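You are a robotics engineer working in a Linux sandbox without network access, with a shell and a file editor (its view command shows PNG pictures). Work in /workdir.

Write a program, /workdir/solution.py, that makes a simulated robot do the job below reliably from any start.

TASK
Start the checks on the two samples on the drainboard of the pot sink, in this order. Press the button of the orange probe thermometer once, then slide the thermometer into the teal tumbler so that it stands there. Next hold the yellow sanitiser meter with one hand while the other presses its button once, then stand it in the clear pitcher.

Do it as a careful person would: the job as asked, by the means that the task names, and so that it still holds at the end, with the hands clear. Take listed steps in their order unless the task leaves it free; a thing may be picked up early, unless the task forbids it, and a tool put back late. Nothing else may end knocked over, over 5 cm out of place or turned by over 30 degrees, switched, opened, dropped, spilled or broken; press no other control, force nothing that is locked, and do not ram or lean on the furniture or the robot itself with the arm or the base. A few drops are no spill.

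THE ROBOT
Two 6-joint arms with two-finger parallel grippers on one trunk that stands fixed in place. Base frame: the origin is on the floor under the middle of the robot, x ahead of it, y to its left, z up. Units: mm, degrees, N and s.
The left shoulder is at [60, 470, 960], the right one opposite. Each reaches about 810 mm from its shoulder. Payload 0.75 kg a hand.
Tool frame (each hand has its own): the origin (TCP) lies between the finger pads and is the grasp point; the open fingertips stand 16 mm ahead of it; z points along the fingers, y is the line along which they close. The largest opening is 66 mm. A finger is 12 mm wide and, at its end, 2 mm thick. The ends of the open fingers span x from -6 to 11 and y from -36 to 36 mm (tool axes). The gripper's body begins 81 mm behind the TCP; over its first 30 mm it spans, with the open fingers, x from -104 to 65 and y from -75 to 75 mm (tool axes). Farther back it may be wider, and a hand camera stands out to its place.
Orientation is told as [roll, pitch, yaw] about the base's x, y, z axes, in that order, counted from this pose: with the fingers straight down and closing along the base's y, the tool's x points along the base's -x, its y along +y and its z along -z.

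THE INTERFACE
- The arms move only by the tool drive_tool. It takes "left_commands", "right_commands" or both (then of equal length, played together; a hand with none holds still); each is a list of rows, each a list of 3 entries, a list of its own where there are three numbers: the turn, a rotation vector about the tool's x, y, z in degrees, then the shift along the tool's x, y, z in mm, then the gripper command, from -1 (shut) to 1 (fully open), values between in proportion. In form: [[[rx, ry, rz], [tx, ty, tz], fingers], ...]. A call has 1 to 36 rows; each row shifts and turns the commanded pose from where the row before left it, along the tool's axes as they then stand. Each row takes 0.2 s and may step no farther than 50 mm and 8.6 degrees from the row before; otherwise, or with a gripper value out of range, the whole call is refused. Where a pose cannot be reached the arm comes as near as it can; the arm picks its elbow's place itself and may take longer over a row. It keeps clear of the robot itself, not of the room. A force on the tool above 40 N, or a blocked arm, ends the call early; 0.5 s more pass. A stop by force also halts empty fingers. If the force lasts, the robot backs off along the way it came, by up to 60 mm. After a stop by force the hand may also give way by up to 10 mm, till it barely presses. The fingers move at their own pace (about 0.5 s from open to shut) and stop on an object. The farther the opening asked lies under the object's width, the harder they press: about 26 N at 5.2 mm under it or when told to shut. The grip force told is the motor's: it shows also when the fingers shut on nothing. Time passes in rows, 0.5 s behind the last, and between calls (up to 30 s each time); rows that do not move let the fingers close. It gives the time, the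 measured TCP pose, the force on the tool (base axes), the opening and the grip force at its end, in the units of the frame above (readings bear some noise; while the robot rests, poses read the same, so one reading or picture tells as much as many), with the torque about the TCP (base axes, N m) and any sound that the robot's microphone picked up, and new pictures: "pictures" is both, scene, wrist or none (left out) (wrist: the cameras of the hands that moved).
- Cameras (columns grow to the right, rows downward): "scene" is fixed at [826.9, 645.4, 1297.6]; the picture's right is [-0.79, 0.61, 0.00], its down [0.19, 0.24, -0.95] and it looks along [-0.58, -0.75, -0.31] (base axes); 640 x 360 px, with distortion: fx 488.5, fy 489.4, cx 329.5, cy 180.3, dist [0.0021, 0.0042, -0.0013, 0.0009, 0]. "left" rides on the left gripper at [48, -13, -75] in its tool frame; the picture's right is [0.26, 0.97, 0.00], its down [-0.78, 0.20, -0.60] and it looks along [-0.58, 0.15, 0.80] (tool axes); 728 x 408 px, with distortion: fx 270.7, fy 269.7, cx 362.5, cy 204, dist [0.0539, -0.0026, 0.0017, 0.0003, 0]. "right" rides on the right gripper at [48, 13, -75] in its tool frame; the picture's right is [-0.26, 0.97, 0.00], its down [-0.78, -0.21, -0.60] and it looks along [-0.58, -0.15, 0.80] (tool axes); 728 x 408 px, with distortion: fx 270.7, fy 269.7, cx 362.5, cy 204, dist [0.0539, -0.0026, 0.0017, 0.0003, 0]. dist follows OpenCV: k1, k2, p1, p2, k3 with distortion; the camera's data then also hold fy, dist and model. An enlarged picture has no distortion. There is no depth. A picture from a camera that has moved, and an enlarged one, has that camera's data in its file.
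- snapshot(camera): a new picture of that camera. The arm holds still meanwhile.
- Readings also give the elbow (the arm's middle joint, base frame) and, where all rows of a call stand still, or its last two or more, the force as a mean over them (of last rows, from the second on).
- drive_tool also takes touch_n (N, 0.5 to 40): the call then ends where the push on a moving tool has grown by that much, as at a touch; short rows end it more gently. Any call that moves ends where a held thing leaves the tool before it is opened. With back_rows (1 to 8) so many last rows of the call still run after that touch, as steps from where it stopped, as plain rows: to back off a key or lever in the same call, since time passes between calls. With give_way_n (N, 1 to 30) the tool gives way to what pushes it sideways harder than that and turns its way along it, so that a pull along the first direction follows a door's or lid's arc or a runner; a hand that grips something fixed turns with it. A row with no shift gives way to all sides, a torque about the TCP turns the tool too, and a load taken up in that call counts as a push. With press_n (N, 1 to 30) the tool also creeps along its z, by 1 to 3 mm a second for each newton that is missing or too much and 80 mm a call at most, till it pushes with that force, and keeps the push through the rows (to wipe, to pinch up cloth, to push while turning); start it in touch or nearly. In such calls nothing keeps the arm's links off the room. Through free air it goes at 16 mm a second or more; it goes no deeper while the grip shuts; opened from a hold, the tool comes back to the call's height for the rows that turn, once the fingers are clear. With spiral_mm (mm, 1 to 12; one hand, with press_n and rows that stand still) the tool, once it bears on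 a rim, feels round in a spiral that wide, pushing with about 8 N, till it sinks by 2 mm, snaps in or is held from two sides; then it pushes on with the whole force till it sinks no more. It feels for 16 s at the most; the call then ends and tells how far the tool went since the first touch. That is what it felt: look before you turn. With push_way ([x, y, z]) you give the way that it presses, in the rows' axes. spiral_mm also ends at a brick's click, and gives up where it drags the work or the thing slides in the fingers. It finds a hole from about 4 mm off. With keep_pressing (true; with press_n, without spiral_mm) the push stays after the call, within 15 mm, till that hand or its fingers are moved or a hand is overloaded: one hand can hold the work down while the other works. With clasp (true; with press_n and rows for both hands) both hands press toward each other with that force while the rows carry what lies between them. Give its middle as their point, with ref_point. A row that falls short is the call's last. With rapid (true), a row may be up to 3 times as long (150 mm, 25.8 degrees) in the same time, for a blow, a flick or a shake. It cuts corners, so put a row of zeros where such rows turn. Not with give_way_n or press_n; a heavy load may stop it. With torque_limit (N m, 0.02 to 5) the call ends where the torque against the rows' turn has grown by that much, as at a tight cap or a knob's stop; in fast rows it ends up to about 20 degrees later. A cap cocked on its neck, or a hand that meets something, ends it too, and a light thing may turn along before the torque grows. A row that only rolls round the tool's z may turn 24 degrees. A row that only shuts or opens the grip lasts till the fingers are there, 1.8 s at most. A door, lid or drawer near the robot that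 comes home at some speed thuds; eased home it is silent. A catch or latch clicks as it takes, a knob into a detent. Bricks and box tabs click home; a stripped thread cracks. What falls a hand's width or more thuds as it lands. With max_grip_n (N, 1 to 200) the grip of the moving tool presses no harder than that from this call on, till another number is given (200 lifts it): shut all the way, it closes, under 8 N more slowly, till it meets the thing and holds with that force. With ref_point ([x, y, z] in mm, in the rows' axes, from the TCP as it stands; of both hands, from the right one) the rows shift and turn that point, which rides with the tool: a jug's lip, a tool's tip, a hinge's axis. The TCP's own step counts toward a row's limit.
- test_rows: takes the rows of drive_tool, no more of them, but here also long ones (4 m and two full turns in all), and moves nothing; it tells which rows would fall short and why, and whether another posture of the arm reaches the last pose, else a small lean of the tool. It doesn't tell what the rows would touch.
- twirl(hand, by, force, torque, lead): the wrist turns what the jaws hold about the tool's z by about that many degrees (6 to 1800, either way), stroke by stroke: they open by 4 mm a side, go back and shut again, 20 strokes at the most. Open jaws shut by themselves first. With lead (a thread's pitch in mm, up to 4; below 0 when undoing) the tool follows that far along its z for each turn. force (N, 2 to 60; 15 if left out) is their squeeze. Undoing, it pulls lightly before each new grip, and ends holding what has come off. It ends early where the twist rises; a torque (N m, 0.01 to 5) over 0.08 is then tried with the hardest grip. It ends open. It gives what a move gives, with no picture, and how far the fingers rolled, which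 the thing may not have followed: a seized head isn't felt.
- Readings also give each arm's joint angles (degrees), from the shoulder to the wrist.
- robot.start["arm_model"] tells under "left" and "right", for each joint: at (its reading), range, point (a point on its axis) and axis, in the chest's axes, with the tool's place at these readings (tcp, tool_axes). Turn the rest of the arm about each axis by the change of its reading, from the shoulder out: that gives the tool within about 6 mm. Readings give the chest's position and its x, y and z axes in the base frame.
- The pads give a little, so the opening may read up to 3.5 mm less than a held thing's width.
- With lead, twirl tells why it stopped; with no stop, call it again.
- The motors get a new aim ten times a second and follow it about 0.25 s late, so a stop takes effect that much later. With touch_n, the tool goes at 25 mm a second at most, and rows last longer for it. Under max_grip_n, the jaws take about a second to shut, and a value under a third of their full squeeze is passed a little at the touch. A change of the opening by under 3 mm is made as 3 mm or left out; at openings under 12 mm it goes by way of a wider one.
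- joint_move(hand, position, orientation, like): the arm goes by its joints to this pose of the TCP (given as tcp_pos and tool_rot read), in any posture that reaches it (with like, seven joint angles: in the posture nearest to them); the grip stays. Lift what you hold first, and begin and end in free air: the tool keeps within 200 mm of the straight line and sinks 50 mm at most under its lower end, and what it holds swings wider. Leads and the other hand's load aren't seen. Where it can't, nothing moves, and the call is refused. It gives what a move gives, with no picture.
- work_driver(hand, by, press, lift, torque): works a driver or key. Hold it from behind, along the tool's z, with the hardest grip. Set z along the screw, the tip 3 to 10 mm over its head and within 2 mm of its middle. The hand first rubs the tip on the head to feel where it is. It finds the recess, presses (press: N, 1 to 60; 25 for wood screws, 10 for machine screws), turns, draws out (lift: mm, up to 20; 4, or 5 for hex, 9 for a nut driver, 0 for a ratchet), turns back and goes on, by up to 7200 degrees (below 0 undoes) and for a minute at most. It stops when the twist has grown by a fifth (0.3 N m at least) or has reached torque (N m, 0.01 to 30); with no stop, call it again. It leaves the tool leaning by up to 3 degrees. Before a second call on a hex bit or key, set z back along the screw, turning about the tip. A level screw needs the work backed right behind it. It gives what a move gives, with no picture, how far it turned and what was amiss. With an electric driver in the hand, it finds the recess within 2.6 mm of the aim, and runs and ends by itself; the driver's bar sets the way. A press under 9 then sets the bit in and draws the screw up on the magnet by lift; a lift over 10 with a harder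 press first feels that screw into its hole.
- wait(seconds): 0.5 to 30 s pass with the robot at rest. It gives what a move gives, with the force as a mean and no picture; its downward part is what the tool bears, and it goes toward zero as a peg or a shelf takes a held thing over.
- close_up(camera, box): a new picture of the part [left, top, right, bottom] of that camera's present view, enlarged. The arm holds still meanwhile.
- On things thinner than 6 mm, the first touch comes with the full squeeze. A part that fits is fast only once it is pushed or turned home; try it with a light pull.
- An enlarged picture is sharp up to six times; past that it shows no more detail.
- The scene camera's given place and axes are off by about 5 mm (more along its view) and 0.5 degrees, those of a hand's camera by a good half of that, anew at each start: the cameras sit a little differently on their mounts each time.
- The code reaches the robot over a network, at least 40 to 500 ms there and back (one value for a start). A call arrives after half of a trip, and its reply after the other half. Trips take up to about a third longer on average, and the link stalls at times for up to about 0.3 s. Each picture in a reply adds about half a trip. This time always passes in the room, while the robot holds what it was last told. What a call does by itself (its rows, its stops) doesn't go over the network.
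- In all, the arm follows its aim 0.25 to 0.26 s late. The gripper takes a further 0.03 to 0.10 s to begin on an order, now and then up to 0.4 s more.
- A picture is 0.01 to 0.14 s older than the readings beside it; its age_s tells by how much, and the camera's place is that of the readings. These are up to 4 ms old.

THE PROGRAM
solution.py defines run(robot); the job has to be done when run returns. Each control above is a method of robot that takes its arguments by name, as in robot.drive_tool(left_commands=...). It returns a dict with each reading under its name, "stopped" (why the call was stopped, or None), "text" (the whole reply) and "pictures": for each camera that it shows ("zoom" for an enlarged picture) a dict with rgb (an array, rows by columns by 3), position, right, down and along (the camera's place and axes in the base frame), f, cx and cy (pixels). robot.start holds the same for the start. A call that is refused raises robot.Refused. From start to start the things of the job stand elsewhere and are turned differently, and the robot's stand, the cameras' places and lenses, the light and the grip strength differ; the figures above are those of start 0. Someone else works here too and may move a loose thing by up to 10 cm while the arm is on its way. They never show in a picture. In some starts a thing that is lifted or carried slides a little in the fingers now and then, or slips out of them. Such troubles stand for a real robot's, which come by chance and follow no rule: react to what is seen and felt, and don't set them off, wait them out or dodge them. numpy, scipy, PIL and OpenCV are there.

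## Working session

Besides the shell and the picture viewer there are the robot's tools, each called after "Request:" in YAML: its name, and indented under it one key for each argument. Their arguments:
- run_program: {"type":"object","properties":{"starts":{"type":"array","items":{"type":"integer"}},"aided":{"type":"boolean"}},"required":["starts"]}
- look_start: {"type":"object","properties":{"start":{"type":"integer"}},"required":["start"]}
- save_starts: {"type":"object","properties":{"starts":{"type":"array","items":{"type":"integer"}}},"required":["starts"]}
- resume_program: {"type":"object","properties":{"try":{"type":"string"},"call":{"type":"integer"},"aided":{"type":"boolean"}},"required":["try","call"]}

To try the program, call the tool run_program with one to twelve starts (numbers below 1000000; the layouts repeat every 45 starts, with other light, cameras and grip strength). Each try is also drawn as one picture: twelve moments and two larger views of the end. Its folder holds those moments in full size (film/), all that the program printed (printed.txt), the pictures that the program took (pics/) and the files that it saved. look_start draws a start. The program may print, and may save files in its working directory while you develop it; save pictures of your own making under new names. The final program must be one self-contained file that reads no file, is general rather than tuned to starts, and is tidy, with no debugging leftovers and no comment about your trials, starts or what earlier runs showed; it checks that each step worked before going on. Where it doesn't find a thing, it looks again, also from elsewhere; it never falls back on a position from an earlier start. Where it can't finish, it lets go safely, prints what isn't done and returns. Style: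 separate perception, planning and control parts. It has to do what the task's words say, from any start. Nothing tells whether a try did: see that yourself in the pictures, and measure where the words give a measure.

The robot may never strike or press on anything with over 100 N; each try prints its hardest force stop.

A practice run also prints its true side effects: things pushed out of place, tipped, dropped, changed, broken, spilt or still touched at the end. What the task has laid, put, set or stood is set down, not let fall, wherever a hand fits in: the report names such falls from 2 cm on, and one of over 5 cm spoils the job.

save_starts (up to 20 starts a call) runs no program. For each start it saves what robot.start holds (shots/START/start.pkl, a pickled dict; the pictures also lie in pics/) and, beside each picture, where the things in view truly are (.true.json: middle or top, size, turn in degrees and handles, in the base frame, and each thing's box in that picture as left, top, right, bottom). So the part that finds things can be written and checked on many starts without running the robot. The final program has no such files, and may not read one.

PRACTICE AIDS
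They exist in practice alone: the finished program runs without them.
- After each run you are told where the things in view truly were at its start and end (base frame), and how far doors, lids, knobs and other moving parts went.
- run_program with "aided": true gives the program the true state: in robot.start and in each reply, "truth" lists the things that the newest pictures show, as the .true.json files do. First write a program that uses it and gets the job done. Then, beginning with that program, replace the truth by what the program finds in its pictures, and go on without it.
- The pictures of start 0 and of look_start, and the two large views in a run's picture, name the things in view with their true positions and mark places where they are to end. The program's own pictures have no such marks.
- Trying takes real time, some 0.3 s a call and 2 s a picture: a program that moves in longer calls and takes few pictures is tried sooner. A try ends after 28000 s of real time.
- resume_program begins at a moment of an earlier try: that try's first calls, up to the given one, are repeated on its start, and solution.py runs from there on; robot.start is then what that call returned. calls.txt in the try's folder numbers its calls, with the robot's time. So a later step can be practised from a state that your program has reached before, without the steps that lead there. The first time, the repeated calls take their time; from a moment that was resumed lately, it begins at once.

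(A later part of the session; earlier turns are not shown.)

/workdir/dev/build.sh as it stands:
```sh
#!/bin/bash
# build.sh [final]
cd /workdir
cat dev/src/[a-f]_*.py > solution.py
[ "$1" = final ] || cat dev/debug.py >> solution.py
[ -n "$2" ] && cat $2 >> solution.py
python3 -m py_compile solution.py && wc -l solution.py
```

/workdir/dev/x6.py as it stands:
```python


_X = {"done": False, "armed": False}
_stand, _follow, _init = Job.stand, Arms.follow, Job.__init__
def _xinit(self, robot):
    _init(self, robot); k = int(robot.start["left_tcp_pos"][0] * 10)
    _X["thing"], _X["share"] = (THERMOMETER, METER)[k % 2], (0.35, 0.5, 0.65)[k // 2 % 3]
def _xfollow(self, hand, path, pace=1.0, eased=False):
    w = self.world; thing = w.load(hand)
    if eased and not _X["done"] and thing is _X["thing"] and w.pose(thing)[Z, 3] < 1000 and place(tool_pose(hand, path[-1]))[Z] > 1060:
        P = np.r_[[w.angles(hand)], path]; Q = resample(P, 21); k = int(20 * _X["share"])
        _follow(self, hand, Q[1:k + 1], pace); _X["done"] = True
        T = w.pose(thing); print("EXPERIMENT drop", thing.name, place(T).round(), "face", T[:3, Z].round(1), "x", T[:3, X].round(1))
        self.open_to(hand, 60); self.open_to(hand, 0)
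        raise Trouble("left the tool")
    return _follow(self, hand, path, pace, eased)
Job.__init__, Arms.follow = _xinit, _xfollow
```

```bash
cd /workdir/dev; cat debug.py; cat log.sh; ./log.sh 030_start63 100 128 200
```

```text
# ---- development logging (never part of the final program) ----
import pickle as _pk, time as _tm, traceback as _tb, os as _os
np.set_printoptions(precision=1, suppress=True, linewidth=200)
_LOG = open("dev.txt", "w"); _REC = []; _TRUE = {}; _ST = {"clock": 0, "n": 0}
def _p(*a): print(f"[{_ST['n']} {_ST['clock']:.0f}]", *a, file=_LOG, flush=True)
def _truth(ts):
    T = {t['name']: t for t in ts}
    for th, n, k in ((THERMOMETER, 'probe thermometer', 57.5), (METER, 'sanitiser meter', 61.5)):
        if n in T and n + ' on key' in T:
            c, key = np.array(T[n]['centre'], float), np.array(T[n + ' on key']['centre'], float)
            _TRUE[th] = ('key', key, c, _ST['n'])
    if 'tumbler' in T: _TRUE[TUMBLER] = ('v', np.array(T['tumbler']['centre'][:2]), 0, _ST['n'])
    if 'pitcher' in T:
        y = T['pitcher']['yaw']; _TRUE[PITCHER] = ('v', place(shift(*T['pitcher']['centre']) @ turn(Z, y), (-32, 0, 0))[:2], y, _ST['n'])
class _Robot:
    def __init__(s, r): s.r = r; s.start = r.start; s.Refused = r.Refused; _truth(r.start.get('truth', []))
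    def __getattr__(s, name):
        def call(**kw):
            o = getattr(s.r, name)(**kw); _ST['n'] += 1; _ST['clock'] = o.get('clock', _ST['clock'])
            if o.get('pictures'): _truth(o.get('truth') or []); _ST['pic'] = o['pictures']; _ST['truth'] = o.get('truth')
            if name == 'drive_tool':
                h = 'left' if 'left_commands' in kw else 'right'; q = np.delete(o[h + '_joint angles'], 2)
                _p('  drive', h[0], len(kw[h + '_commands']), np.array(o[h + '_tcp_pos']), 'q', q.round().astype(int), 'F', round(float(length(np.array(o[h + '_force'])))), 'w', o[h + '_gripper_width'], o.get('heard') or '', o['stopped'] or '', [k for k in o if 'reach' in k] or '')
            return o
        return call
def _wrap(cls, name, show=None):
    f = getattr(cls, name)
    def g(self, *a, **k):
        args = [getattr(x, 'name', x) for x in a if isinstance(x, (str, Instrument, Vessel))]
        if not show: _p(name, *args)
        try: r = f(self, *a, **k)
        except Trouble as e:
            if not getattr(e, 'shown', 0): _p('TROUBLE', e); e.shown = 1
            raise
        if show: show(self, r, *a, **k)
        return r
    setattr(cls, name, g)
for _n in ('survey', 'locate', 'travel', 'park', 'pick_up', 'press', 'stand', 'drag', 'lay_down', 'next_step', 'regrasp', 'hold_out', 'let_loose'):
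    if hasattr(Job, _n): _wrap(Job, _n)
def _desc(G):
    r = grasp_roll(G); G = turn(X, -r) @ G; z = G[:3, 2]; tip = place(G, FINGERTIP)
    return f"tip{tip} b{np.degrees(np.arctan2(-z[0], -z[2])):.0f} s{np.degrees(np.arcsin(G[2, 1])):.0f} w{np.degrees(np.arcsin(G[0, 1])):.0f} {'A' if G[0, 0] > 0 else 'B'}{int(r) or ''}"
_wrap(Planner, 'choose', lambda s, r, *a: _p('  choose', r[1], f'{r[0]:.1f}', _desc(r[2][2]) if r[1] else ''))
_wrap(Arms, 'settle', lambda s, r, h, T, within=2, point=FINGERTIP: _p('  settled', f'{s.miss(h, T, point):.1f}', offset(T, s.world.tool(h))))
_wrap(Arms, 'glide', lambda *a, **k: 0)
_obs = World.observe
def _observe(s, cam, th, si, check_only=False):
    d = offset(s.pose(th), si.pose); r = _obs(s, cam, th, si, check_only); _ST['obs'] += f" (q{si.quality:.2f} d{d.round().astype(int)} {'ok' if r else 'NO'})"; return r
World.observe = _observe
def _plain(w):
    d = dict(w.__dict__)
    for k in ('anchors', 'holders'): d[k] = {t.name: v for t, v in d[k].items()}
    for k, v in d.items():
        if isinstance(v, set): d[k] = [t.name for t in v]
    return _pk.dumps(d)
_fnd = Eyes._find
def _find(s, cam, view, th, *a, **k):
    w = s.world; _ST['obs'] = ''; before = _plain(w)
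    r = _fnd(s, cam, view, th, *a, **k); e = ''
    _REC.append(dict(n=_ST['n'], cam=cam, thing=th.name, world=before, after=_plain(w), pic=next(iter(_ST['pic'].values())), truth=_ST['truth'], found=r))
    if th in _TRUE and th in w.anchors and _TRUE[th][3] == _ST['n']:
        t = _TRUE[th]; T = w.pose(th)
        e = f"err {place(T, (35, 0, 18)) - t[1]} {place(T, (-57.5 if th is THERMOMETER else -61.5, 0, 0)) - t[2]}" if t[0] == 'key' else f"err {place(T)[:2] - t[1]}"
        if th is PITCHER: e += f" yaw {t[2]}"
    if th is PITCHER and th in w.anchors: e += f" handle {w.handle_yaws(0)[0]} n{len(w.handle_yaws(0.25))} v{len(w.handle_views)} {w.handle_in_doubt()}"
    if w.holders.get(th): e += ' held ' + _desc(w.grasp(th))
    _p('  see', cam, th.name, r, _ST['obs'], e); return r
Eyes._find = _find
_DRV = []; _drv = Arms._drive
def _drive(s, hand, aims, *a, **k):
    w = s.world; e = dict(hand=hand, aim0=s.aims[hand].copy(), q0=w.readings[hand].copy(), aims=np.array(aims), load=bool(w.load(hand)), ok=False); _DRV.append(e)
    try: r = _drv(s, hand, aims, *a, **k); e['ok'] = True; return r
    finally: e['q1'] = w.readings[hand].copy(); e['n'] = _ST['n']
Arms._drive = _drive
_run = run
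def run(robot):
    t0 = _tm.process_time()
    try: _run(_Robot(robot))
    except Exception: _p(_tb.format_exc()); raise
    finally: _pk.dump(_REC, open('rec.pkl', 'wb')); _pk.dump(_DRV, open('drv.pkl', 'wb')); _p('cpu', round(_tm.process_time() - t0))
#!/bin/bash
# log.sh RUN FROMCALL TOCALL
awk -v a=$2 -v b=$3 '{n=substr($1,2)+0} n>=a && n<=b' /workdir/runs/$1/dev.txt | grep -v "see scene\|\] park\|\] travel\|\] locate" | cut -c1-${4:-170}
[100 208]   drive l 5 [440.9 346.1 954.8] q [12 14 93 13 79 69] F 9 w 37.1   
[101 208]   see left thermometer True  (q0.87 d[ 0 -1  1  0  1  0] ok) err [ 9.2 -2.1 -0.4] [ 8.4 -2.2  0.6] held tip[ 9.  -0.2 -6. ] b9 s-0 w-0 B
[102 216]   drive l 36 [ 420.8  300.  1201.2] q [ 42 -13  91 -39  69  69] F 15 w 37.1   
[103 219]   drive l 9 [ 399.8  287.3 1232. ] q [ 53 -15  93 -56  74  66] F 10 w 37.1   
[104 219]   see left thermometer True  (q0.83 d[0 0 0 0 0 0] ok) err [ 8.7 -0.4  1.4] [ 8.1 -1.9  1.4] held tip[ 9.1 -0.  -6.1] b9 s-0 w-0 B
[106 219]   see left tumbler False  err [10.6 -2.5]
[107 221]   drive l 3 [ 402.8  288.4 1223.6] q [ 52 -15  95 -56  72  67] F 16 w 37.1   
[107 221]   settled 0.8 [-0.4 -0.  -1.4 -0.4 -0.4  0. ]
[108 224]   drive l 9 [ 393.6  290.5 1152.7] q [ 54 -17 112 -63  66  82] F 14 w 37.1   
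[109 224]   see left thermometer True  (q0.83 d[0 0 0 0 0 0] ok) err [ 8.2 -1.2  2.1] [ 7.5 -2.5  2. ] held tip[ 9.1 -0.  -6.1] b9 s-0 w-0 B
[111 224]   see left tumbler False  err [10.2 -2.5]
[112 228]   drive l 10 [ 386.3  290.4 1090.9] q [ 56 -15 125 -74  63 101] F 18 w 37.1   
[113 229]   drive l 2 [ 385.9  290.5 1090.9] q [ 56 -16 125 -74  63 101] F 24 w 37.1   
[114 230]   drive l 2 [ 385.2  290.1 1091. ] q [ 56 -16 125 -75  63 101] F 25 w 37.1   
[115 231]   drive l 2 [ 384.7  289.8 1091.1] q [ 57 -16 125 -75  63 101] F 25 w 37.1   
[116 232]   drive l 2 [ 384.5  289.8 1091. ] q [ 57 -16 125 -75  63 101] F 28 w 37.1   
[116 232] TROUBLE the left hand does not get to its place
[116 232] next_step
[117 234]   drive l 2 [ 384.4  289.9 1090.8] q [ 57 -16 125 -75  63 101] F 27 w 37.1   
[118 238]   drive l 19 [ 402.6  281.1 1204.5] q [ 52 -14  97 -54  71  65] F 17 w 37.1   
[119 238] stand thermometer tumbler
[120 241]   drive l 4 [ 402.5  286.3 1228.4] q [ 52 -15  94 -54  72  64] F 11 w 37.1   
[121 241]   see left thermometer True  (q0.84 d[0 0 0 0 0 1] ok) err [ 8.9 -0.7  1. ] [ 8.  -1.6  1.1] held tip[ 8.9 -0.  -5.9] b9 s-0 w0 B
[123 241]   see left tumbler False  err [10.2 -2.6]
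[124 244]   drive l 2 [ 403.   286.4 1221.6] q [ 51 -15  95 -55  71  65] F 17 w 37.1   
[124 244]   settled 1.6 [ 1.2 -1.3  0.3  0.1  0.3  0.3]
[125 246]   drive l 9 [ 392.3  288.6 1150.8] q [ 54 -17 112 -63  66  81] F 15 w 37.1   
[126 246]   see left thermometer True  (q0.84 d[0 0 0 0 0 0] ok) err [ 8.1 -2.1  2. ] [ 6.8 -3.   1.9] held tip[ 8.9  0.  -5.9] b9 s-0 w0 B
[128 246]   see left tumbler False  err [ 9.8 -2.6]
```

```bash
cd /workdir/dev; awk '{n=substr($1,2)+0} n>=102 && n<=140' ../runs/030_start63/dev.txt | grep -v "\] park\|\] travel\|\] locate" | cut -c1-170 | head -80; ls ../runs/030_start63 ../runs/030_start63/pics | head -40
```

```text
[102 216]   drive l 36 [ 420.8  300.  1201.2] q [ 42 -13  91 -39  69  69] F 15 w 37.1   
[103 219]   drive l 9 [ 399.8  287.3 1232. ] q [ 53 -15  93 -56  74  66] F 10 w 37.1   
[104 219]   see left thermometer True  (q0.83 d[0 0 0 0 0 0] ok) err [ 8.7 -0.4  1.4] [ 8.1 -1.9  1.4] held tip[ 9.1 -0.  -6.1] b9 s-0 w-0 B
[105 219]   see scene tumbler True  (q0.90 d[-2  2  2  0  0  0] ok) err [10.  -2.3]
[105 219]   see scene thermometer True  (q0.94 d[ 1  4  2  1 -1 -3] ok) err [ 7.4 -1.   1.5] [ 7.7 -2.2  1.5] held tip[ 9.1 -0.1 -6.4] b10 s-0 w-0 B
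[106 219]   see left tumbler False  err [10.6 -2.5]
[107 221]   drive l 3 [ 402.8  288.4 1223.6] q [ 52 -15  95 -56  72  67] F 16 w 37.1   
[107 221]   settled 0.8 [-0.4 -0.  -1.4 -0.4 -0.4  0. ]
[108 224]   drive l 9 [ 393.6  290.5 1152.7] q [ 54 -17 112 -63  66  82] F 14 w 37.1   
[109 224]   see left thermometer True  (q0.83 d[0 0 0 0 0 0] ok) err [ 8.2 -1.2  2.1] [ 7.5 -2.5  2. ] held tip[ 9.1 -0.  -6.1] b9 s-0 w-0 B
[110 224]   see scene tumbler True  (q0.92 d[-2  2  2  0  0  0] ok) err [10.3 -2.5]
[110 224]   see scene thermometer True  (q0.93 d[-2 -2  0  0 -1  1] ok) err [ 8.5 -1.1  1.1] [ 7.5 -2.4  0.9] held tip[ 9.1 -0.  -6.2] b10 s-0 w-0 B
[111 224]   see left tumbler False  err [10.2 -2.5]
[112 228]   drive l 10 [ 386.3  290.4 1090.9] q [ 56 -15 125 -74  63 101] F 18 w 37.1   
[113 229]   drive l 2 [ 385.9  290.5 1090.9] q [ 56 -16 125 -74  63 101] F 24 w 37.1   
[114 230]   drive l 2 [ 385.2  290.1 1091. ] q [ 56 -16 125 -75  63 101] F 25 w 37.1   
[115 231]   drive l 2 [ 384.7  289.8 1091.1] q [ 57 -16 125 -75  63 101] F 25 w 37.1   
[116 232]   drive l 2 [ 384.5  289.8 1091. ] q [ 57 -16 125 -75  63 101] F 28 w 37.1   
[116 232] TROUBLE the left hand does not get to its place
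[116 232] next_step
[117 234]   drive l 2 [ 384.4  289.9 1090.8] q [ 57 -16 125 -75  63 101] F 27 w 37.1   
[118 238]   drive l 19 [ 402.6  281.1 1204.5] q [ 52 -14  97 -54  71  65] F 17 w 37.1   
[119 238]   see scene tumbler True  (q0.91 d[-1  3  2  0  0  0] ok) err [10.2 -2.5]
[119 238]   see scene thermometer True  (q0.94 d[-1 -1  0  1 -1  1] ok) err [ 8.2 -1.8  0.3] [ 7.3 -1.9  0.6] held tip[ 9.1 -0.  -6.2] b10 s-0 w-0 B
[119 238]   see scene meter True  (q0.77 d[ 5  4 -4 -2 -1  0] ok) err [ 9.3 -6.1 -0. ] [ 9.8 -6.  -0. ]
[119 238]   see scene pitcher True  (q0.87 d[-2 17  8  0  0  0] ok) err [ 8.9 -6.9] yaw -85.0 handle 280.0 n3 v5 False
[119 238] stand thermometer tumbler
[120 241]   drive l 4 [ 402.5  286.3 1228.4] q [ 52 -15  94 -54  72  64] F 11 w 37.1   
[121 241]   see left thermometer True  (q0.84 d[0 0 0 0 0 1] ok) err [ 8.9 -0.7  1. ] [ 8.  -1.6  1.1] held tip[ 8.9 -0.  -5.9] b9 s-0 w0 B
[122 241]   see scene tumbler True  (q0.93 d[-1  3  2  0  0  0] ok) err [10.  -2.5]
[122 241]   see scene thermometer True  (q0.95 d[ 1  3  1  1 -1 -1] ok) err [ 8.1 -1.   1.3] [ 8.  -1.7  1.4] held tip[ 8.8 -0.  -6.2] b10 s-0 w0 B
[123 241]   see left tumbler False  err [10.2 -2.6]
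[124 244]   drive l 2 [ 403.   286.4 1221.6] q [ 51 -15  95 -55  71  65] F 17 w 37.1   
[124 244]   settled 1.6 [ 1.2 -1.3  0.3  0.1  0.3  0.3]
[125 246]   drive l 9 [ 392.3  288.6 1150.8] q [ 54 -17 112 -63  66  81] F 15 w 37.1   
[126 246]   see left thermometer True  (q0.84 d[0 0 0 0 0 0] ok) err [ 8.1 -2.1  2. ] [ 6.8 -3.   1.9] held tip[ 8.9  0.  -5.9] b9 s-0 w0 B
[127 246]   see scene tumbler True  (q0.91 d[-1  2  2  0  0  0] ok) err [10.  -2.6]
[127 246]   see scene thermometer True  (q0.93 d[-2 -1 -1  0 -1  1] ok) err [ 7.7 -1.7  0.6] [ 7.2 -2.6  0.4] held tip[ 8.9 -0.  -5.8] b10 s-0 w0 B
[128 246]   see left tumbler False  err [ 9.8 -2.6]
[129 250]   drive l 10 [ 383.   289.9 1081.1] q [ 56 -15 125 -72  63  99] F 6 w 37.1   
[129 250]   settled 1.6 [ 1.1 -0.1  2.  -0.3  0.4 -0.1]
[129 250] let_loose left
[130 251]   drive l 2 [ 383.   289.3 1080.1] q [ 56 -15 125 -72  63  99] F 6 w 54.2   
[131 254]   drive l 10 [ 319.1  280.3 1106.7] q [ 70 -20 124 -68  78  98] F 10 w 54.2   
[132 254]   see left thermometer True  (q0.91 d[-4  0 -9 -3  4  0] ok) err [10.2 -2.  -0.1] [12.8 -2.4 -1. ]
[132 254] next_step
[133 263]   drive l 36 [ 279.1  350.8 1212.4] q [ 14 -27  90  19  99 -36] F 10 w 54.2   
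[134 264]   drive l 2 [ 279.4  351.3 1212.8] q [ 14 -27  90  19  99 -37] F 3 w 66.1   
[135 264]   see scene tumbler True  (q0.88 d[-1  2  2 -1  0  0] ok) err [ 9.7 -2.7]
[135 264]   see scene thermometer True  (q0.91 d[-2 -2  3  2  2 -1] ok) err [10.2 -2.  -0.1] [12.8 -2.4 -1. ]
[135 264]   see scene meter True  (q0.78 d[ 7  5 -6 -2  0  1] ok) err [ 9.2 -6.2 -0. ] [ 9.6 -6.2 -0. ]
[135 264]   see scene pitcher True  (q0.82 d[-1 -1  0  0  1  0] ok) err [ 8.8 -7.1] yaw -85.0 handle 280.0 n3 v5 False
[135 264] press meter
[135 264]   choose left 5.4 tip[-8.   0.  -5.7] b-0 s-8 w0 A
[135 264]   choose left 0.6 tip[-110.    0.   -4.] b-30 s0 w0 B
[135 264]   choose left 1.6 tip[-6.6  2.2  6.7] b4 s-13 w-15 A
[135 264] pick_up meter
[135 264]   choose left 5.4 tip[-8.   0.  -5.7] b-0 s-8 w0 A
[136 271]   drive l 2 [ 278.3  351.3 1214.1] q [ 14 -27  89  19  99 -37] F 9 w 53.9   
[137 279]   drive l 36 [ 432.4  182.  1132.2] q [33 10 66 11 84 87] F 24 w 53.9   
[138 282]   drive l 8 [450.4 147.4 997.3] q [ 40  27  63   0  85 106] F 24 w 53.9   
[139 282]   see left meter True  (q0.92 d[-2 -2  1  1  0  0] ok) err [ 8.9 -4.4  0.1] [ 9.7 -4.5  0. ]
[139 282]   settled 5.3 [ 3.1 -4.1  1.   0.3 -0.1  0. ]
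[140 284]   drive l 7 [451.5 150.2 948.8] q [ 39  28  72   0  76 106] F 8 w 53.9   
[140 284]   settled 2.6 [ 0.4 -2.3 -0.9  0.4 -0.  -0.1]
../runs/030_start63:
calls.txt
dev.txt
drv.pkl
film
film.png
pics
printed.txt
rec.pkl
solution.py

../runs/030_start63/pics:
000_left.json
000_left.png
000_right.json
000_right.png
000_scene.json
000_scene.png
002_scene.json
002_scene.png
006_scene.json
006_scene.png
007_zoom.json
007_zoom.png
008_zoom.json
008_zoom.png
009_zoom.json
009_zoom.png
010_zoom.json
010_zoom.png
011_left.json
011_left.png
012_right.json
012_right.png
013_scene.json
013_scene.png
015_left.json
015_left.png
016_scene.json
016_scene.png
```

```bash
cd /workdir/dev; ./build.sh debug dev/x6.py
```

```text
2163 solution.py
```

Request:
run_program:
  starts: [32,51,47,52,53,54]
  aided: true

```text
start 32: the program ran to its end; ended at 372 s after 158 calls; force stops 0; side effects: none; picture: runs/031_start32/film.png
truly, at the start (base frame, mm): probe thermometer on key middle [451.0, 5.0, 922.0], slid to -0.0 (shut 0.0, open 4.0); probe thermometer middle [531.0, 52.0, 904.0], turned 120.0 degrees; teal cup top [432.0, 335.0, 897.0], turned -37.0 degrees; sanitiser meter middle [380.0, 111.0, 904.0], turned 180.0 degrees; sanitiser meter on key middle [380.0, 14.0, 922.0], slid to -0.0 (shut 0.0, open 4.0); pitcher middle [359.0, -132.0, 977.0], turned 176.0 degrees; tumbler middle [432.0, 335.0, 956.0], turned -37.0 degrees
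truly, at the end (base frame, mm): probe thermometer on key middle [426.0, 357.0, 1103.0], slid to -0.0 (shut 0.0, open 4.0); probe thermometer middle [431.0, 348.0, 1009.0], turned 7.0 degrees; teal cup top [431.0, 335.0, 897.0], turned -37.0 degrees; sanitiser meter middle [391.0, -122.0, 1004.0], turned 0.0 degrees; sanitiser meter on key middle [390.0, -90.0, 1097.0], slid to -0.0 (shut 0.0, open 4.0); tumbler middle [431.0, 335.0, 956.0], turned -37.0 degrees; pitcher middle [359.0, -132.0, 977.0], turned 176.0 degrees
truly, parts that move: probe thermometer on key slides from 0 (shut) to 4 (open) mm: -0 at the start, -0 to 3.6 on the way, -0 at the end; sanitiser meter on key slides from 0 (shut) to 4 (open) mm: -0 at the start, -0 to 2.8 on the way, -0 at the end
EXPERIMENT drop thermometer [ 446.  248. 1216.] face [0.2 0.9 0.4] x [-0.3 -0.4  0.9]
Trouble: left the tool

start 51: the program ran to its end; ended at 443 s after 210 calls; force stops 0; side effects: none; picture: runs/031_start51/film.png
truly, at the start (base frame, mm): probe thermometer on key middle [484.0, 227.0, 922.0], slid to -0.0 (shut 0.0, open 4.0); probe thermometer middle [525.0, 144.0, 904.0], turned 26.0 degrees; teal cup top [379.0, 321.0, 897.0], turned -90.0 degrees; sanitiser meter middle [360.0, 119.0, 904.0], turned 149.0 degrees; sanitiser meter on key middle [310.0, 37.0, 922.0], slid to -0.0 (shut 0.0, open 4.0); tumbler middle [379.0, 321.0, 956.0], turned -90.0 degrees; pitcher middle [371.0, -80.0, 977.0], turned 0.0 degrees
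truly, at the end (base frame, mm): probe thermometer on key middle [379.0, 297.0, 1102.0], slid to -0.0 (shut 0.0, open 4.0); probe thermometer middle [379.0, 308.0, 1009.0], turned -180.0 degrees; teal cup top [379.0, 321.0, 897.0], turned -90.0 degrees; sanitiser meter middle [338.0, -69.0, 1004.0], turned 0.0 degrees; sanitiser meter on key middle [338.0, -37.0, 1097.0], slid to -0.0 (shut 0.0, open 4.0); tumbler middle [379.0, 321.0, 956.0], turned -90.0 degrees; pitcher middle [371.0, -80.0, 977.0], turned 0.0 degrees
truly, parts that move: probe thermometer on key slides from 0 (shut) to 4 (open) mm: -0 at the start, -0 to 3.4 on the way, -0 at the end; sanitiser meter on key slides from 0 (shut) to 4 (open) mm: -0 at the start, -0 to 4 on the way, -0 at the end
EXPERIMENT drop meter [ 322.   -7. 1206.] face [-0.2  0.8  0.5] x [-0.7 -0.5  0.5]
Trouble: left the tool
Trouble: the left hand does not see the meter
Trouble: the left hand does not see the meter
Trouble: the left hand does not see the meter
Trouble: the meter is not where it was

start 47: the program ran to its end; ended at 517 s after 223 calls; force stops 0; side effects: none; picture: runs/031_start47/film.png
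truly, at the start (base frame, mm): probe thermometer on key middle [644.0, -196.0, 922.0], slid to -0.0 (shut 0.0, open 4.0); probe thermometer middle [552.0, -202.0, 904.0], turned -86.0 degrees; teal cup top [441.0, 94.0, 897.0], turned 101.0 degrees; sanitiser meter middle [427.0, -33.0, 904.0], turned -67.0 degrees; sanitiser meter on key middle [516.0, 4.0, 922.0], slid to -0.0 (shut 0.0, open 4.0); tumbler middle [441.0, 94.0, 956.0], turned 101.0 degrees; pitcher middle [412.0, -322.0, 977.0], turned 0.0 degrees
truly, at the end (base frame, mm): probe thermometer on key middle [450.0, 116.0, 1102.0], slid to -0.0 (shut 0.0, open 4.0); probe thermometer middle [444.0, 106.0, 1009.0], turned -25.0 degrees; teal cup top [441.0, 94.0, 897.0], turned 101.0 degrees; sanitiser meter middle [387.0, -314.0, 1004.0], turned -33.0 degrees; sanitiser meter on key middle [404.0, -286.0, 1097.0], slid to -0.0 (shut 0.0, open 4.0); pitcher middle [412.0, -322.0, 977.0], turned 0.0 degrees; tumbler middle [441.0, 94.0, 956.0], turned 101.0 degrees
truly, parts that move: probe thermometer on key slides from 0 (shut) to 4 (open) mm: -0 at the start, -0 to 4 on the way, -0 at the end; sanitiser meter on key slides from 0 (shut) to 4 (open) mm: -0 at the start, -0 to 3.2 on the way, -0 at the end
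Trouble: the tumbler is not seen
EXPERIMENT drop meter [ 397. -117. 1147.] face [-0.2 -0.7  0.7] x [-0.4  0.7  0.6]
Trouble: left the tool

start 52: the program ran to its end; ended at 351 s after 174 calls; force stops 0; side effects: none; picture: runs/031_start52/film.png
truly, at the start (base frame, mm): probe thermometer on key middle [556.0, 125.0, 922.0], slid to -0.0 (shut 0.0, open 4.0); probe thermometer middle [565.0, 32.0, 904.0], turned 6.0 degrees; teal cup top [367.0, 190.0, 897.0], turned 123.0 degrees; sanitiser meter middle [456.0, -23.0, 904.0], turned -17.0 degrees; sanitiser meter on key middle [484.0, 70.0, 922.0], slid to -0.0 (shut 0.0, open 4.0); pitcher middle [412.0, -221.0, 977.0], turned 0.0 degrees; tumbler middle [367.0, 190.0, 956.0], turned 123.0 degrees
truly, at the end (base frame, mm): probe thermometer middle [355.0, 186.0, 1009.0], turned -69.0 degrees; teal cup top [367.0, 190.0, 897.0], turned 123.0 degrees; sanitiser meter middle [373.0, -212.0, 1004.0], turned 34.0 degrees; sanitiser meter on key middle [355.0, -185.0, 1097.0], slid to -0.0 (shut 0.0, open 4.0); pitcher middle [412.0, -221.0, 977.0], turned 0.0 degrees; tumbler middle [367.0, 190.0, 956.0], turned 123.0 degrees
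truly, parts that move: probe thermometer on key slides from 0 (shut) to 4 (open) mm: -0 at the start, -0 to 2.4 on the way, -0 at the end; sanitiser meter on key slides from 0 (shut) to 4 (open) mm: -0 at the start, -0 to 3.4 on the way, -0 at the end
EXPERIMENT drop meter [ 403. -150. 1308.] face [-0.2 -1.   0.2] x [-0.3  0.3  0.9]
Trouble: left the tool

start 53: the program ran to its end; ended at 341 s after 168 calls; force stops 0; side effects: none; picture: runs/031_start53/film.png
truly, at the start (base frame, mm): probe thermometer on key middle [498.0, 38.0, 922.0], slid to -0.0 (shut 0.0, open 4.0); probe thermometer middle [529.0, 125.0, 904.0], turned 160.0 degrees; teal cup top [412.0, 333.0, 897.0], turned 175.0 degrees; sanitiser meter middle [412.0, 85.0, 904.0], turned -167.0 degrees; sanitiser meter on key middle [434.0, -9.0, 922.0], slid to -0.0 (shut 0.0, open 4.0); pitcher middle [412.0, -115.0, 977.0], turned 0.0 degrees; tumbler middle [412.0, 333.0, 956.0], turned 175.0 degrees
truly, at the end (base frame, mm): probe thermometer on key middle [414.0, 308.0, 1102.0], slid to -0.0 (shut 0.0, open 4.0); probe thermometer middle [415.0, 320.0, 1009.0], turned -179.0 degrees; teal cup top [412.0, 333.0, 897.0], turned 175.0 degrees; sanitiser meter middle [383.0, -103.0, 1004.0], turned -15.0 degrees; sanitiser meter on key middle [392.0, -72.0, 1097.0], slid to -0.0 (shut 0.0, open 4.0); tumbler middle [412.0, 333.0, 956.0], turned 175.0 degrees; pitcher middle [412.0, -115.0, 977.0], turned 0.0 degrees
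truly, parts that move: probe thermometer on key slides from 0 (shut) to 4 (open) mm: -0 at the start, -0 to 2.8 on the way, -0 at the end; sanitiser meter on key slides from 0 (shut) to 4 (open) mm: -0 at the start, -0 to 4 on the way, -0 at the end
EXPERIMENT drop meter [ 337.   21. 1113.] face [-0.6  0.   0.8] x [ 0.4 -0.9  0.3]
Trouble: left the tool

start 54: the program ran to its end; ended at 581 s after 291 calls; force stops 4, the hardest at 40 N; side effects: teal cup tipped; spilled 194 ml or g; teal cup was pushed out of place; probe is still touched; something was spilt; picture: runs/031_start54/film.png
truly, at the start (base frame, mm): probe thermometer on key middle [593.0, -119.0, 922.0], slid to -0.0 (shut 0.0, open 4.0); probe thermometer middle [509.0, -79.0, 904.0], turned -115.0 degrees; teal cup top [446.0, 103.0, 897.0], turned 37.0 degrees; sanitiser meter middle [338.0, -58.0, 904.0], turned 180.0 degrees; sanitiser meter on key middle [338.0, -155.0, 922.0], slid to -0.0 (shut 0.0, open 4.0); pitcher middle [377.0, -315.0, 977.0], turned -21.0 degrees; tumbler middle [446.0, 103.0, 956.0], turned 37.0 degrees
truly, at the end (base frame, mm): probe thermometer on key middle [339.0, 113.0, 921.0], slid to -0.0 (shut 0.0, open 4.0); probe thermometer middle [387.0, 32.0, 923.0], turned 6.0 degrees; teal cup top [455.0, 136.0, 921.0], turned 29.0 degrees; sanitiser meter middle [334.0, -60.0, 904.0], turned -176.0 degrees; sanitiser meter on key middle [340.0, -156.0, 922.0], slid to -0.0 (shut 0.0, open 4.0); tumbler middle [484.0, 86.0, 925.0], turned 29.0 degrees; pitcher middle [377.0, -315.0, 977.0], turned -21.0 degrees; round tub middle [758.0, 30.0, 947.0], turned -90.0 degrees
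truly, parts that move: probe thermometer on key slides from 0 (shut) to 4 (open) mm: -0 at the start, -0 to 2.8 on the way, -0 at the end; sanitiser meter on key slides from 0 (shut) to 4 (open) mm: -0 at the start, -0 to -0 on the way, -0 at the end
EXPERIMENT drop thermometer [ 467.   77. 1231.] face [-0.8 -0.5  0. ] x [ 0. -0.  1.]
Trouble: left the tool
Trouble: the tumbler is not seen
Trouble: the tumbler is not seen
Trouble: the right arm stopped: stopped in row 8 (right hand): the force on the tool passed its limit at 40 N (the readings are from after the stop) (hand on the other arm); the commanded pose is now the measured one
Trouble: the right arm stopped: stopped in row 9 (right hand): the force on the tool passed its limit at 40 N (the readings are from after the stop) (hand on the other arm); the commanded pose is now the measured one
Trouble: the right arm stopped: stopped in row 8 (right hand): the force on the tool passed its limit at 40 N (the readings are from after the stop) (hand on the other arm); the commanded pose is now the measured one
Trouble: the right arm stopped: stopped in row 9 (right hand): the force on the tool passed its limit at 40 N (the readings are from after the stop) (hand on the other arm); the commanded pose is now the measured one
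Trouble: the left arm falls short
Trouble: the tumbler is not seen
Trouble: the tumbler is nowhere to be seen
Trouble: the tumbler is nowhere to be seen
Trouble: the tumbler is nowhere to be seen
Trouble: the tumbler is nowhere to be seen
Trouble: the tumbler is nowhere to be seen
Trouble: the tumbler is nowhere to be seen
Trouble: the tumbler is nowhere to be seen
Trouble: the left hand does not get to its place
Trouble: the left hand does not get to its place
Trouble: the left hand does not get to its place
Not done: stand the thermometer in the tumbler; press the meter's button; stand the meter in the pitcher
```

View /workdir/runs/031_start54/film.png

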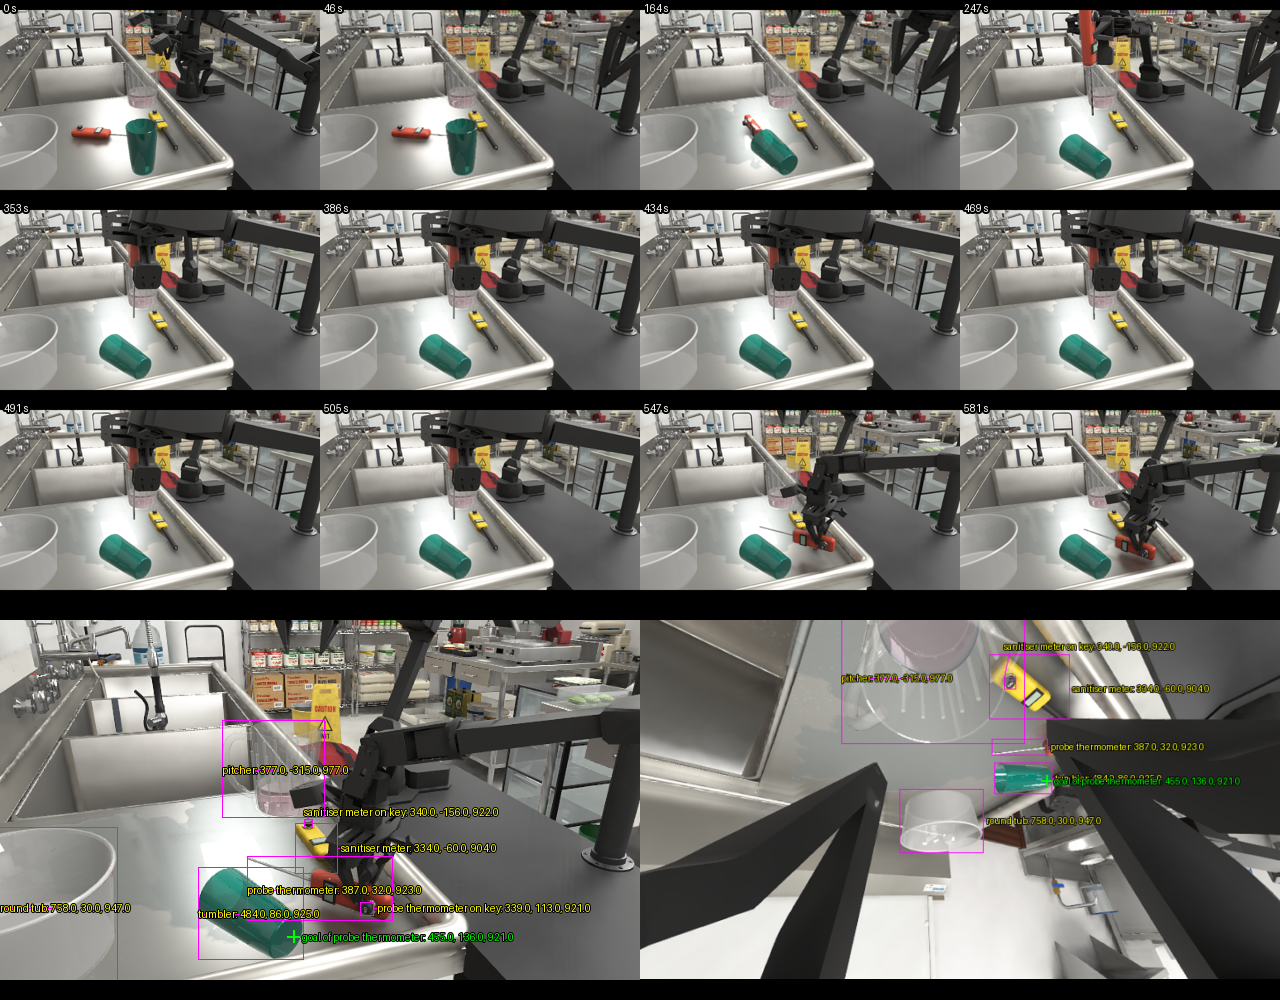

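```bash
cd /workdir/dev; grep -n "TROUBLE" ../runs/031_start54/dev.txt | cut -c1-120 | head -12; grep -n "TROUBLE" ../runs/031_start47/dev.txt | cut -c1-120;  grep -n "TROUBLE" ../runs/031_start51/dev.txt | cut -c1-120
```

```text
175:[79 148] TROUBLE left the tool
226:[104 207] TROUBLE the tumbler is not seen
253:[116 243] TROUBLE the tumbler is not seen
294:[134 290] TROUBLE the right arm stopped: stopped in row 8 (right hand): the force on the tool passed its limit at 40
300:[136 294] TROUBLE the right arm stopped: stopped in row 9 (right hand): the force on the tool passed its limit at 40
306:[138 297] TROUBLE the right arm stopped: stopped in row 8 (right hand): the force on the tool passed its limit at 40
312:[140 300] TROUBLE the right arm stopped: stopped in row 9 (right hand): the force on the tool passed its limit at 40
329:[146 321] TROUBLE the left arm falls short
346:[152 328] TROUBLE the tumbler is not seen
391:[168 357] TROUBLE the tumbler is nowhere to be seen
436:[184 385] TROUBLE the tumbler is nowhere to be seen
481:[200 414] TROUBLE the tumbler is nowhere to be seen
161:[70 139] TROUBLE the tumbler is not seen
319:[152 343] TROUBLE left the tool
231:[110 213] TROUBLE left the tool
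264:[122 238] TROUBLE the left hand does not see the meter
288:[128 256] TROUBLE the left hand does not see the meter
335:[147 301] TROUBLE the left hand does not see the meter
389:[172 355] TROUBLE the meter is not where it was
```

```bash
cd /workdir/dev; ./log.sh 031_start54 116 146 190 | head -90
```

```text
[116 243]   see right tumbler False  err [-13.   26.3]
[116 243] TROUBLE the tumbler is not seen
[116 243] next_step
[117 245]   drive r 2 [ 460.7  105.9 1224.5] q [ 52  35  39  27  29 155] F 6 w 21.5   
[119 247]   drive l 2 [ 290.8  350.  1206.1] q [ 17 -26  90  14  96 -35] F 15 w 65.9   
[120 247]   see left tumbler True  (q0.54 d[ 20 -26 -31  -1  -5   0] ok) err [-12.5  25.7]
[120 247]   see left thermometer True  (q0.88 d[ 4  0  1  2 -1  2] ok) err [ 5.3 -2.7  1.6] [ 5.8 -4.1  2.2] held tip[-4.7  0.7 -3.7] b9 s-2 w0 A90
[120 247]   see left meter False  err [ 4.6 -2.3  0.1] [ 4.7 -2.8  0.1]
[120 247]   see left pitcher False   handle 335.0 n2 v7 False
[121 247] stand thermometer tumbler
[121 247] regrasp thermometer
[121 247] hold_out thermometer
[122 257]   drive r 36 [ 416.5   10.4 1095.2] q [35 36 61 82 77 87] F 5 w 21.5   
[123 258]   drive r 1 [ 417.8    8.3 1093.2] q [34 37 61 83 77 86] F 4 w 21.5   
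[124 258]   see right thermometer True  (q0.77 d[-11   4   1  -2   0  -3] ok) err [ 6.4 -5.1 -5.8] [ 3.6  0.2 -5.4] held tip[ 3.1  0.5 -3.4] b12 s-0 w1 A90
[124 258]   choose left 2.1 tip[-8.  -0.  -6.5] b-0 s0 w0 A-90
[125 259]   drive l 2 [ 289.8  350.3 1205.9] q [ 17 -27  90  14  96 -35] F 8 w 54.0   
[126 267]   drive l 36 [ 321.4  126.2 1163.9] q [ 29  -9 111  85  62  18] F 7 w 54.0   
[127 272]   drive l 23 [ 381.2  100.6 1081.6] q [ 35   0 122 122  44  45] F 6 w 54.0   
[128 272]   see left thermometer True  (q0.98 d[10  4 -1 -1  0  5] ok) err [ 5.7 -4.1 -4.1] [ 3.6  0.5 -3.8] held tip[ 2.5  0.5 -3.4] b12 s-0 w1 A90
[128 272]   settled 2.3 [-1.4 -1.6  0.6 -1.  -1.   0.5]
[129 274]   drive l 7 [ 398.5   54.1 1081.9] q [ 40   8 114 128  40  42] F 15 w 54.0   
[129 274]   settled 2.0 [ 1.4 -1.4  0.1 -0.   0.  -0.2]
[130 274]   see left thermometer True  (q0.99 d[ 3  5  0 -2  0  4] ok) err [ 5.9 -3.6 -5.3] [ 4.2 -0.5 -5.2] held tip[ 2.3  0.5 -3.2] b11 s-0 w1 A90
[130 274]   settled 3.0 [ 2.9 -1.2  0.3  0.3 -1.  -0. ]
[131 276]   drive l 5 [ 408.7   21.3 1077.5] q [ 43  13 108 132  39  40] F 16 w 54.0   
[131 276]   settled 0.6 [ 0.4 -0.1 -0.2  0.3  0.3  0.1]
[132 282]   drive l 2 [ 410.    20.1 1077.7] q [ 43  13 107 132  38  40] F 10 w 34.0   
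[132 282] let_loose right
[133 288]   drive r 2 [ 419.4    6.8 1088. ] q [34 37 62 83 77 86] F 5 w 22.9   
[134 290]   drive r 10 [ 407.9   -4.6 1088.5] q [34 36 64 83 80 84] F 2 w 23.7  stopped in row 8 (right hand): the force on the tool passed its limit at 40 N (the readings are from after the
[134 290] TROUBLE the right arm stopped: stopped in row 8 (right hand): the force on the tool passed its limit at 40 N (the readings are from after the stop) (hand on the other arm); the com
[134 290] next_step
[135 291]   drive l 2 [ 398.8   10.6 1077.5] q [ 44  14 107 132  38  39] F 3 w 32.9   
[136 294]   drive r 36 [ 403.9  -15.3 1092.6] q [33 32 66 76 79 79] F 15 w 23.7  stopped in row 9 (right hand): the force on the tool passed its limit at 40 N (the readings are from after th
[136 294] TROUBLE the right arm stopped: stopped in row 9 (right hand): the force on the tool passed its limit at 40 N (the readings are from after the stop) (hand on the other arm); the com
[136 294] next_step
[137 295]   drive l 2 [ 392.3    5.8 1079.6] q [ 45  14 107 132  39  38] F 3 w 31.1   
[138 297]   drive r 36 [ 397.6  -20.4 1094.5] q [34 30 66 74 80 78] F 4 w 22.6  stopped in row 8 (right hand): the force on the tool passed its limit at 40 N (the readings are from after the
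[138 297] TROUBLE the right arm stopped: stopped in row 8 (right hand): the force on the tool passed its limit at 40 N (the readings are from after the stop) (hand on the other arm); the com
[138 297] next_step
[139 298]   drive l 2 [ 386.2    1.1 1081. ] q [ 46  14 107 132  39  36] F 1 w 27.8   
[140 300]   drive r 36 [ 392.5  -33.7 1106.2] q [33 27 68 71 80 73] F 8 w 26.3  stopped in row 9 (right hand): the force on the tool passed its limit at 40 N (the readings are from after the
[140 300] TROUBLE the right arm stopped: stopped in row 9 (right hand): the force on the tool passed its limit at 40 N (the readings are from after the stop) (hand on the other arm); the com
[140 300] next_step
[141 302]   drive l 2 [ 378.7   -4.2 1082.3] q [ 47  14 107 132  39  34] F 5 w 21.1   
[142 310]   drive r 36 [ 311.5 -300.3 1200. ] q [ 19 -18  86  23  96 -17] F 17 w 53.6   
[143 312]   drive r 10 [ 287.5 -346.3 1208. ] q [ 17 -25  88  15  99 -32] F 14 w 53.6   
[144 314]   drive r 2 [ 287.  -346.3 1208.2] q [ 17 -25  88  15  99 -32] F 3 w 65.5   
[145 314] stand thermometer tumbler
[146 321]   drive l 24 [ 418.9   86.5 1228.1] q [ 36  -3 101 108  30  64] F 10 w 21.1   
[146 321] TROUBLE the left arm falls short
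[146 321] next_step
```

```bash
cd /workdir/dev; ./log.sh 031_start54 262 291 190 | head -70; awk '{n=substr($1,2)+0} n>=64 && n<=82' ../runs/031_start47/dev.txt | cut -c1-170 | head -50
```

```text
[262 527]   see right tumbler False  err [-13.5  26.2]
[262 527]   see right thermometer True  (q0.84 d[-9  4  1  5  0 -8] ok) err [2.7 0.1 0.2] [3.7 2.5 0.8] held tip[16.8 -0.6 -7.2] b2 s-1 w1 A-90
[262 527]   see right meter True  (q0.75 d[-11  -2  -9  -1   2  -1] ok) err [ 4.2 -0.5  0. ] [ 4.2 -1.   0.1]
[262 527]   see right pitcher False  err [ 4.7 -0.6] yaw -21.0 handle 335.0 n2 v9 False
[264 531]   drive r 12 [ 290.1 -349.2 1206.3] q [ 17 -25  89  14  98 -33] F 16 w 65.5   
[264 531] TROUBLE the tumbler is nowhere to be seen
[265 532]   drive l 2 [ 444.8   54.2 1212.2] q [ 30  19  62  65  66 104] F 0 w 21.1   
[265 532] lay_down thermometer
[266 540]   drive l 36 [ 339.9   -0.3 1081. ] q [49 19 69 31 66 57] F 4 w 21.1   
[267 546]   drive l 28 [343.7  83.2 954.1] q [56 24 77 -4 77 11] F 12 w 21.1   
[268 546]   see left thermometer True  (q0.95 d[-1 -3  1  2  1  1] ok) err [ 0.6 -0.9  1.5] [ 0.7 -0.1  1.3] held tip[17.  -0.6 -7. ] b3 s-1 w-0 A-90
[270 549]   drive l 7 [340.9  83.1 929.4] q [56 24 83 -4 70  9] F 23 w 21.1   
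[271 551]   drive l 5 [340.8  83.7 930.9] q [56 23 83 -4 70  8] F 22 w 21.1   
[272 553]   drive l 6 [339.7  84.9 930.9] q [56 23 83 -4 70  8] F 14 w 21.1   
[273 554]   drive l 5 [339.4  85.4 930.3] q [56 23 83 -4 70  7] F 15 w 21.1   
[273 554] TROUBLE the left hand does not get to its place
[274 555]   drive l 2 [339.2  85.5 930.5] q [56 23 83 -4 70  7] F 14 w 21.1   
[275 557]   drive l 7 [337.4  83.8 963.9] q [56 21 79 -4 75  7] F 9 w 21.1   
[275 557] lay_down thermometer
[276 559]   drive l 6 [339.8  81.8 964. ] q [56 22 79 -4 75  8] F 15 w 21.1   
[277 559]   see left thermometer True  (q0.95 d[ 0 -2  0  1  0  0] ok) err [ 1.5 -0.3  1. ] [2.5 0.2 0. ] held tip[17.  -0.6 -6.7] b3 s-1 w-0 A-90
[279 562]   drive l 7 [343.1  82.7 933.9] q [56 23 82 -5 70  7] F 6 w 21.1   
[280 564]   drive l 6 [340.   84.3 930.6] q [56 23 83 -5 69  8] F 22 w 21.1   
[281 566]   drive l 6 [338.8  85.6 931.1] q [56 23 84 -5 69  8] F 19 w 21.1   
[282 568]   drive l 6 [339.5  84.  934.7] q [56 22 84 -5 69  7] F 9 w 21.1   
[282 568] TROUBLE the left hand does not get to its place
[283 568]   drive l 2 [339.6  83.9 935.2] q [56 22 83 -5 69  7] F 10 w 21.1   
[284 570]   drive l 7 [337.   83.3 963.5] q [56 21 80 -5 74  7] F 10 w 21.1   
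[284 570] lay_down thermometer
[285 572]   drive l 6 [339.7  82.2 963.5] q [56 21 79 -5 74  7] F 18 w 21.1   
[286 572]   see left thermometer True  (q0.95 d[ 0 -2  0  1  0  0] ok) err [ 1.6 -0.5  1.6] [ 1.9 -0.4  0.3] held tip[17.1 -0.5 -6.3] b3 s-0 w-0 A-90
[288 575]   drive l 7 [342.2  83.1 932.8] q [56 23 83 -5 69  8] F 6 w 21.1   
[289 577]   drive l 6 [339.9  83.2 931.7] q [56 23 83 -5 69  8] F 19 w 21.1   
[290 579]   drive l 6 [338.9  84.5 931. ] q [56 23 83 -5 69  8] F 18 w 21.1   
[291 581]   drive l 6 [339.8  84.9 931.7] q [56 23 83 -5 69  8] F 19 w 21.1   
[291 581] TROUBLE the left hand does not get to its place
[291 581] cpu 55
[64 126]   drive r 7 [ 609.4 -201.3  948.3] q [  26   42   50   -2   69 -159] F 12 w 38.8   
[65 126]   see right thermometer True  (q0.90 d[ 2 -1  1  1 -1 -1] ok) err [ 5.9  1.1 -0.8] [ 5.5  0.3 -0.7] held tip[10.1  0.2 -4.6] b-20 s-7 w0 A
[65 126] park left
[65 126] travel right
[66 134]   drive r 36 [ 579.   -48.  1141.1] q [ 52  35  59 -88  48 -91] F 32 w 38.8   
[67 139]   drive r 22 [ 436.3   90.4 1230.2] q [  64   31   63 -129   38  -60] F 30 w 38.6   
[68 139]   see right thermometer True  (q0.93 d[0 0 0 1 0 0] ok) err [ 6.2 -0.1  2.4] [7.7 0.4 2.7] held tip[10.   0.4 -4.6] b-20 s-7 w0 A
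[69 139]   see scene tumbler False  err [3.9 2.2]
[69 139]   see scene thermometer True  (q0.73 d[ 6  4  6  0  2 -1] ok) err [2.2 3.4 1.1] [2.4 4.3 1.2] held tip[10.   0.3 -4.6] b-20 s-7 w0 A
[70 139]   see right tumbler False  err [3.8 3.3]
[70 139] TROUBLE the tumbler is not seen
[70 139] next_step
[71 142]   drive r 2 [ 435.8   90.3 1230.2] q [  64   31   63 -129   38  -59] F 26 w 38.6   
[71 142] park left
[71 142] locate
[72 142]   see scene tumbler False  err [3.8 3.3]
[72 142]   see scene thermometer True  (q0.69 d[ 2 -2  0  0  1  0] ok) err [2.2 3.7 0.7] [1.2 4.7 0.8] held tip[10.   0.3 -4.6] b-20 s-7 w0 A
[72 142]   see scene meter True  (q0.80 d[-3  0 14  0  3  0] ok) err [4.1 3.4 0. ] [ 4.4  2.4 -0. ]
[72 142]   see scene pitcher True  (q0.66 d[  6 -11 -30  -5  -3   0] ok)  handle 5.0 n3 v7 False
[72 142] travel left
[73 144]   drive l 2 [ 290.2  345.4 1208.7] q [ 17 -27  90  15  95 -32] F 7 w 65.9   
[74 144]   see left tumbler True  (q0.93 d[-1  2  3  1  0  0] ok) err [3.7 3.3]
[74 144]   see left thermometer True  (q0.94 d[ 0 -4 -1  0  0 -3] ok) err [2.1 4.1 1.6] [1.  4.5 1.7] held tip[10.   0.3 -4.6] b-20 s-7 w1 A
[74 144]   see left meter True  (q0.79 d[ 1 -6 -5  5  1  1] ok) err [4.1 3.4 0. ] [ 4.4  2.4 -0. ]
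[74 144]   see left pitcher False   handle 5.0 n3 v7 False
[75 144] park left
[75 144] stand thermometer tumbler
[75 144] park left
[75 144] travel right
[76 154]   drive r 36 [ 491.1   28.1 1161.7] q [ 60  29  61 -76  42 -36] F 10 w 38.6   
[77 162]   drive r 36 [ 403.2   56.7 1113.4] q [54 25 58 12 49  2] F 9 w 38.6   
[78 170]   drive r 36 [ 360.8   92.7 1154.2] q [52 26 58 50 47 20] F 8 w 38.6   
[79 178]   drive r 36 [ 439.2   90.1 1230.1] q [ 47  32  61 126  39  51] F 4 w 38.6   
[80 179]   drive r 2 [ 442.3   89.  1229.6] q [ 47  32  61 128  39  52] F 4 w 38.6   
[81 179]   see right thermometer True  (q0.92 d[0 0 0 0 0 0] ok) err [2.  3.3 1. ] [1.8 3.9 1.5] held tip[10.   0.5 -4.7] b-20 s-7 w0 A
[82 179]   see scene tumbler True  (q0.75 d[ 0 -3 20  0 -2  0] ok) err [3.8 3.4]
[82 179]   see scene thermometer True  (q0.76 d[ 7 -2  3  0  1  1] ok) err [2.6 2.7 1. ] [3.3 2.4 1.3] held tip[10.   0.6 -4.7] b-20 s-7 w0 A
```

```bash
cd /workdir/dev; cat show.py | head -40; python3 show.py 031_start47 69 70 82 2>&1 | tail -3
```

```text
"""show.py RUN N... : recorded pictures with the model's outline (after the fit) -> dev/m.png"""
from rec import *
import cv2
run, ns = sys.argv[1], [int(a) for a in sys.argv[2:]]
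R = recs(run); ims = []
for n in ns:
    rs = [r for r in R if r['n'] == n]; r = rs[-1]; i = R.index(r)
    w = world(r, 'after'); v = S.View(r['pic'], w.camera(r['cam'])); im = r['pic']['rgb'].copy()
    for th in w.anchors:
        for sh in th.shapes:
            P = S.carry(w.pose(th), sh.points)
            if v.depth(P).min() > 5: cv2.polylines(im, [cv2.convexHull(v.pixels(P).clip(-3000, 3000).astype(np.int32))], True, (0, 255, 0), 1)
    cv2.putText(im, f"{n} {r['cam']} {r['found']}", (5, 20), 0, 0.6, (0, 0, 255), 2)
    ims.append(cv2.resize(im, (728, 408)))
while len(ims) % 2: ims.append(np.zeros_like(ims[0]))
cv2.imwrite('/workdir/dev/m.png', np.vstack([np.hstack(ims[i:i + 2]) for i in range(0, len(ims), 2)])[..., ::-1])
```

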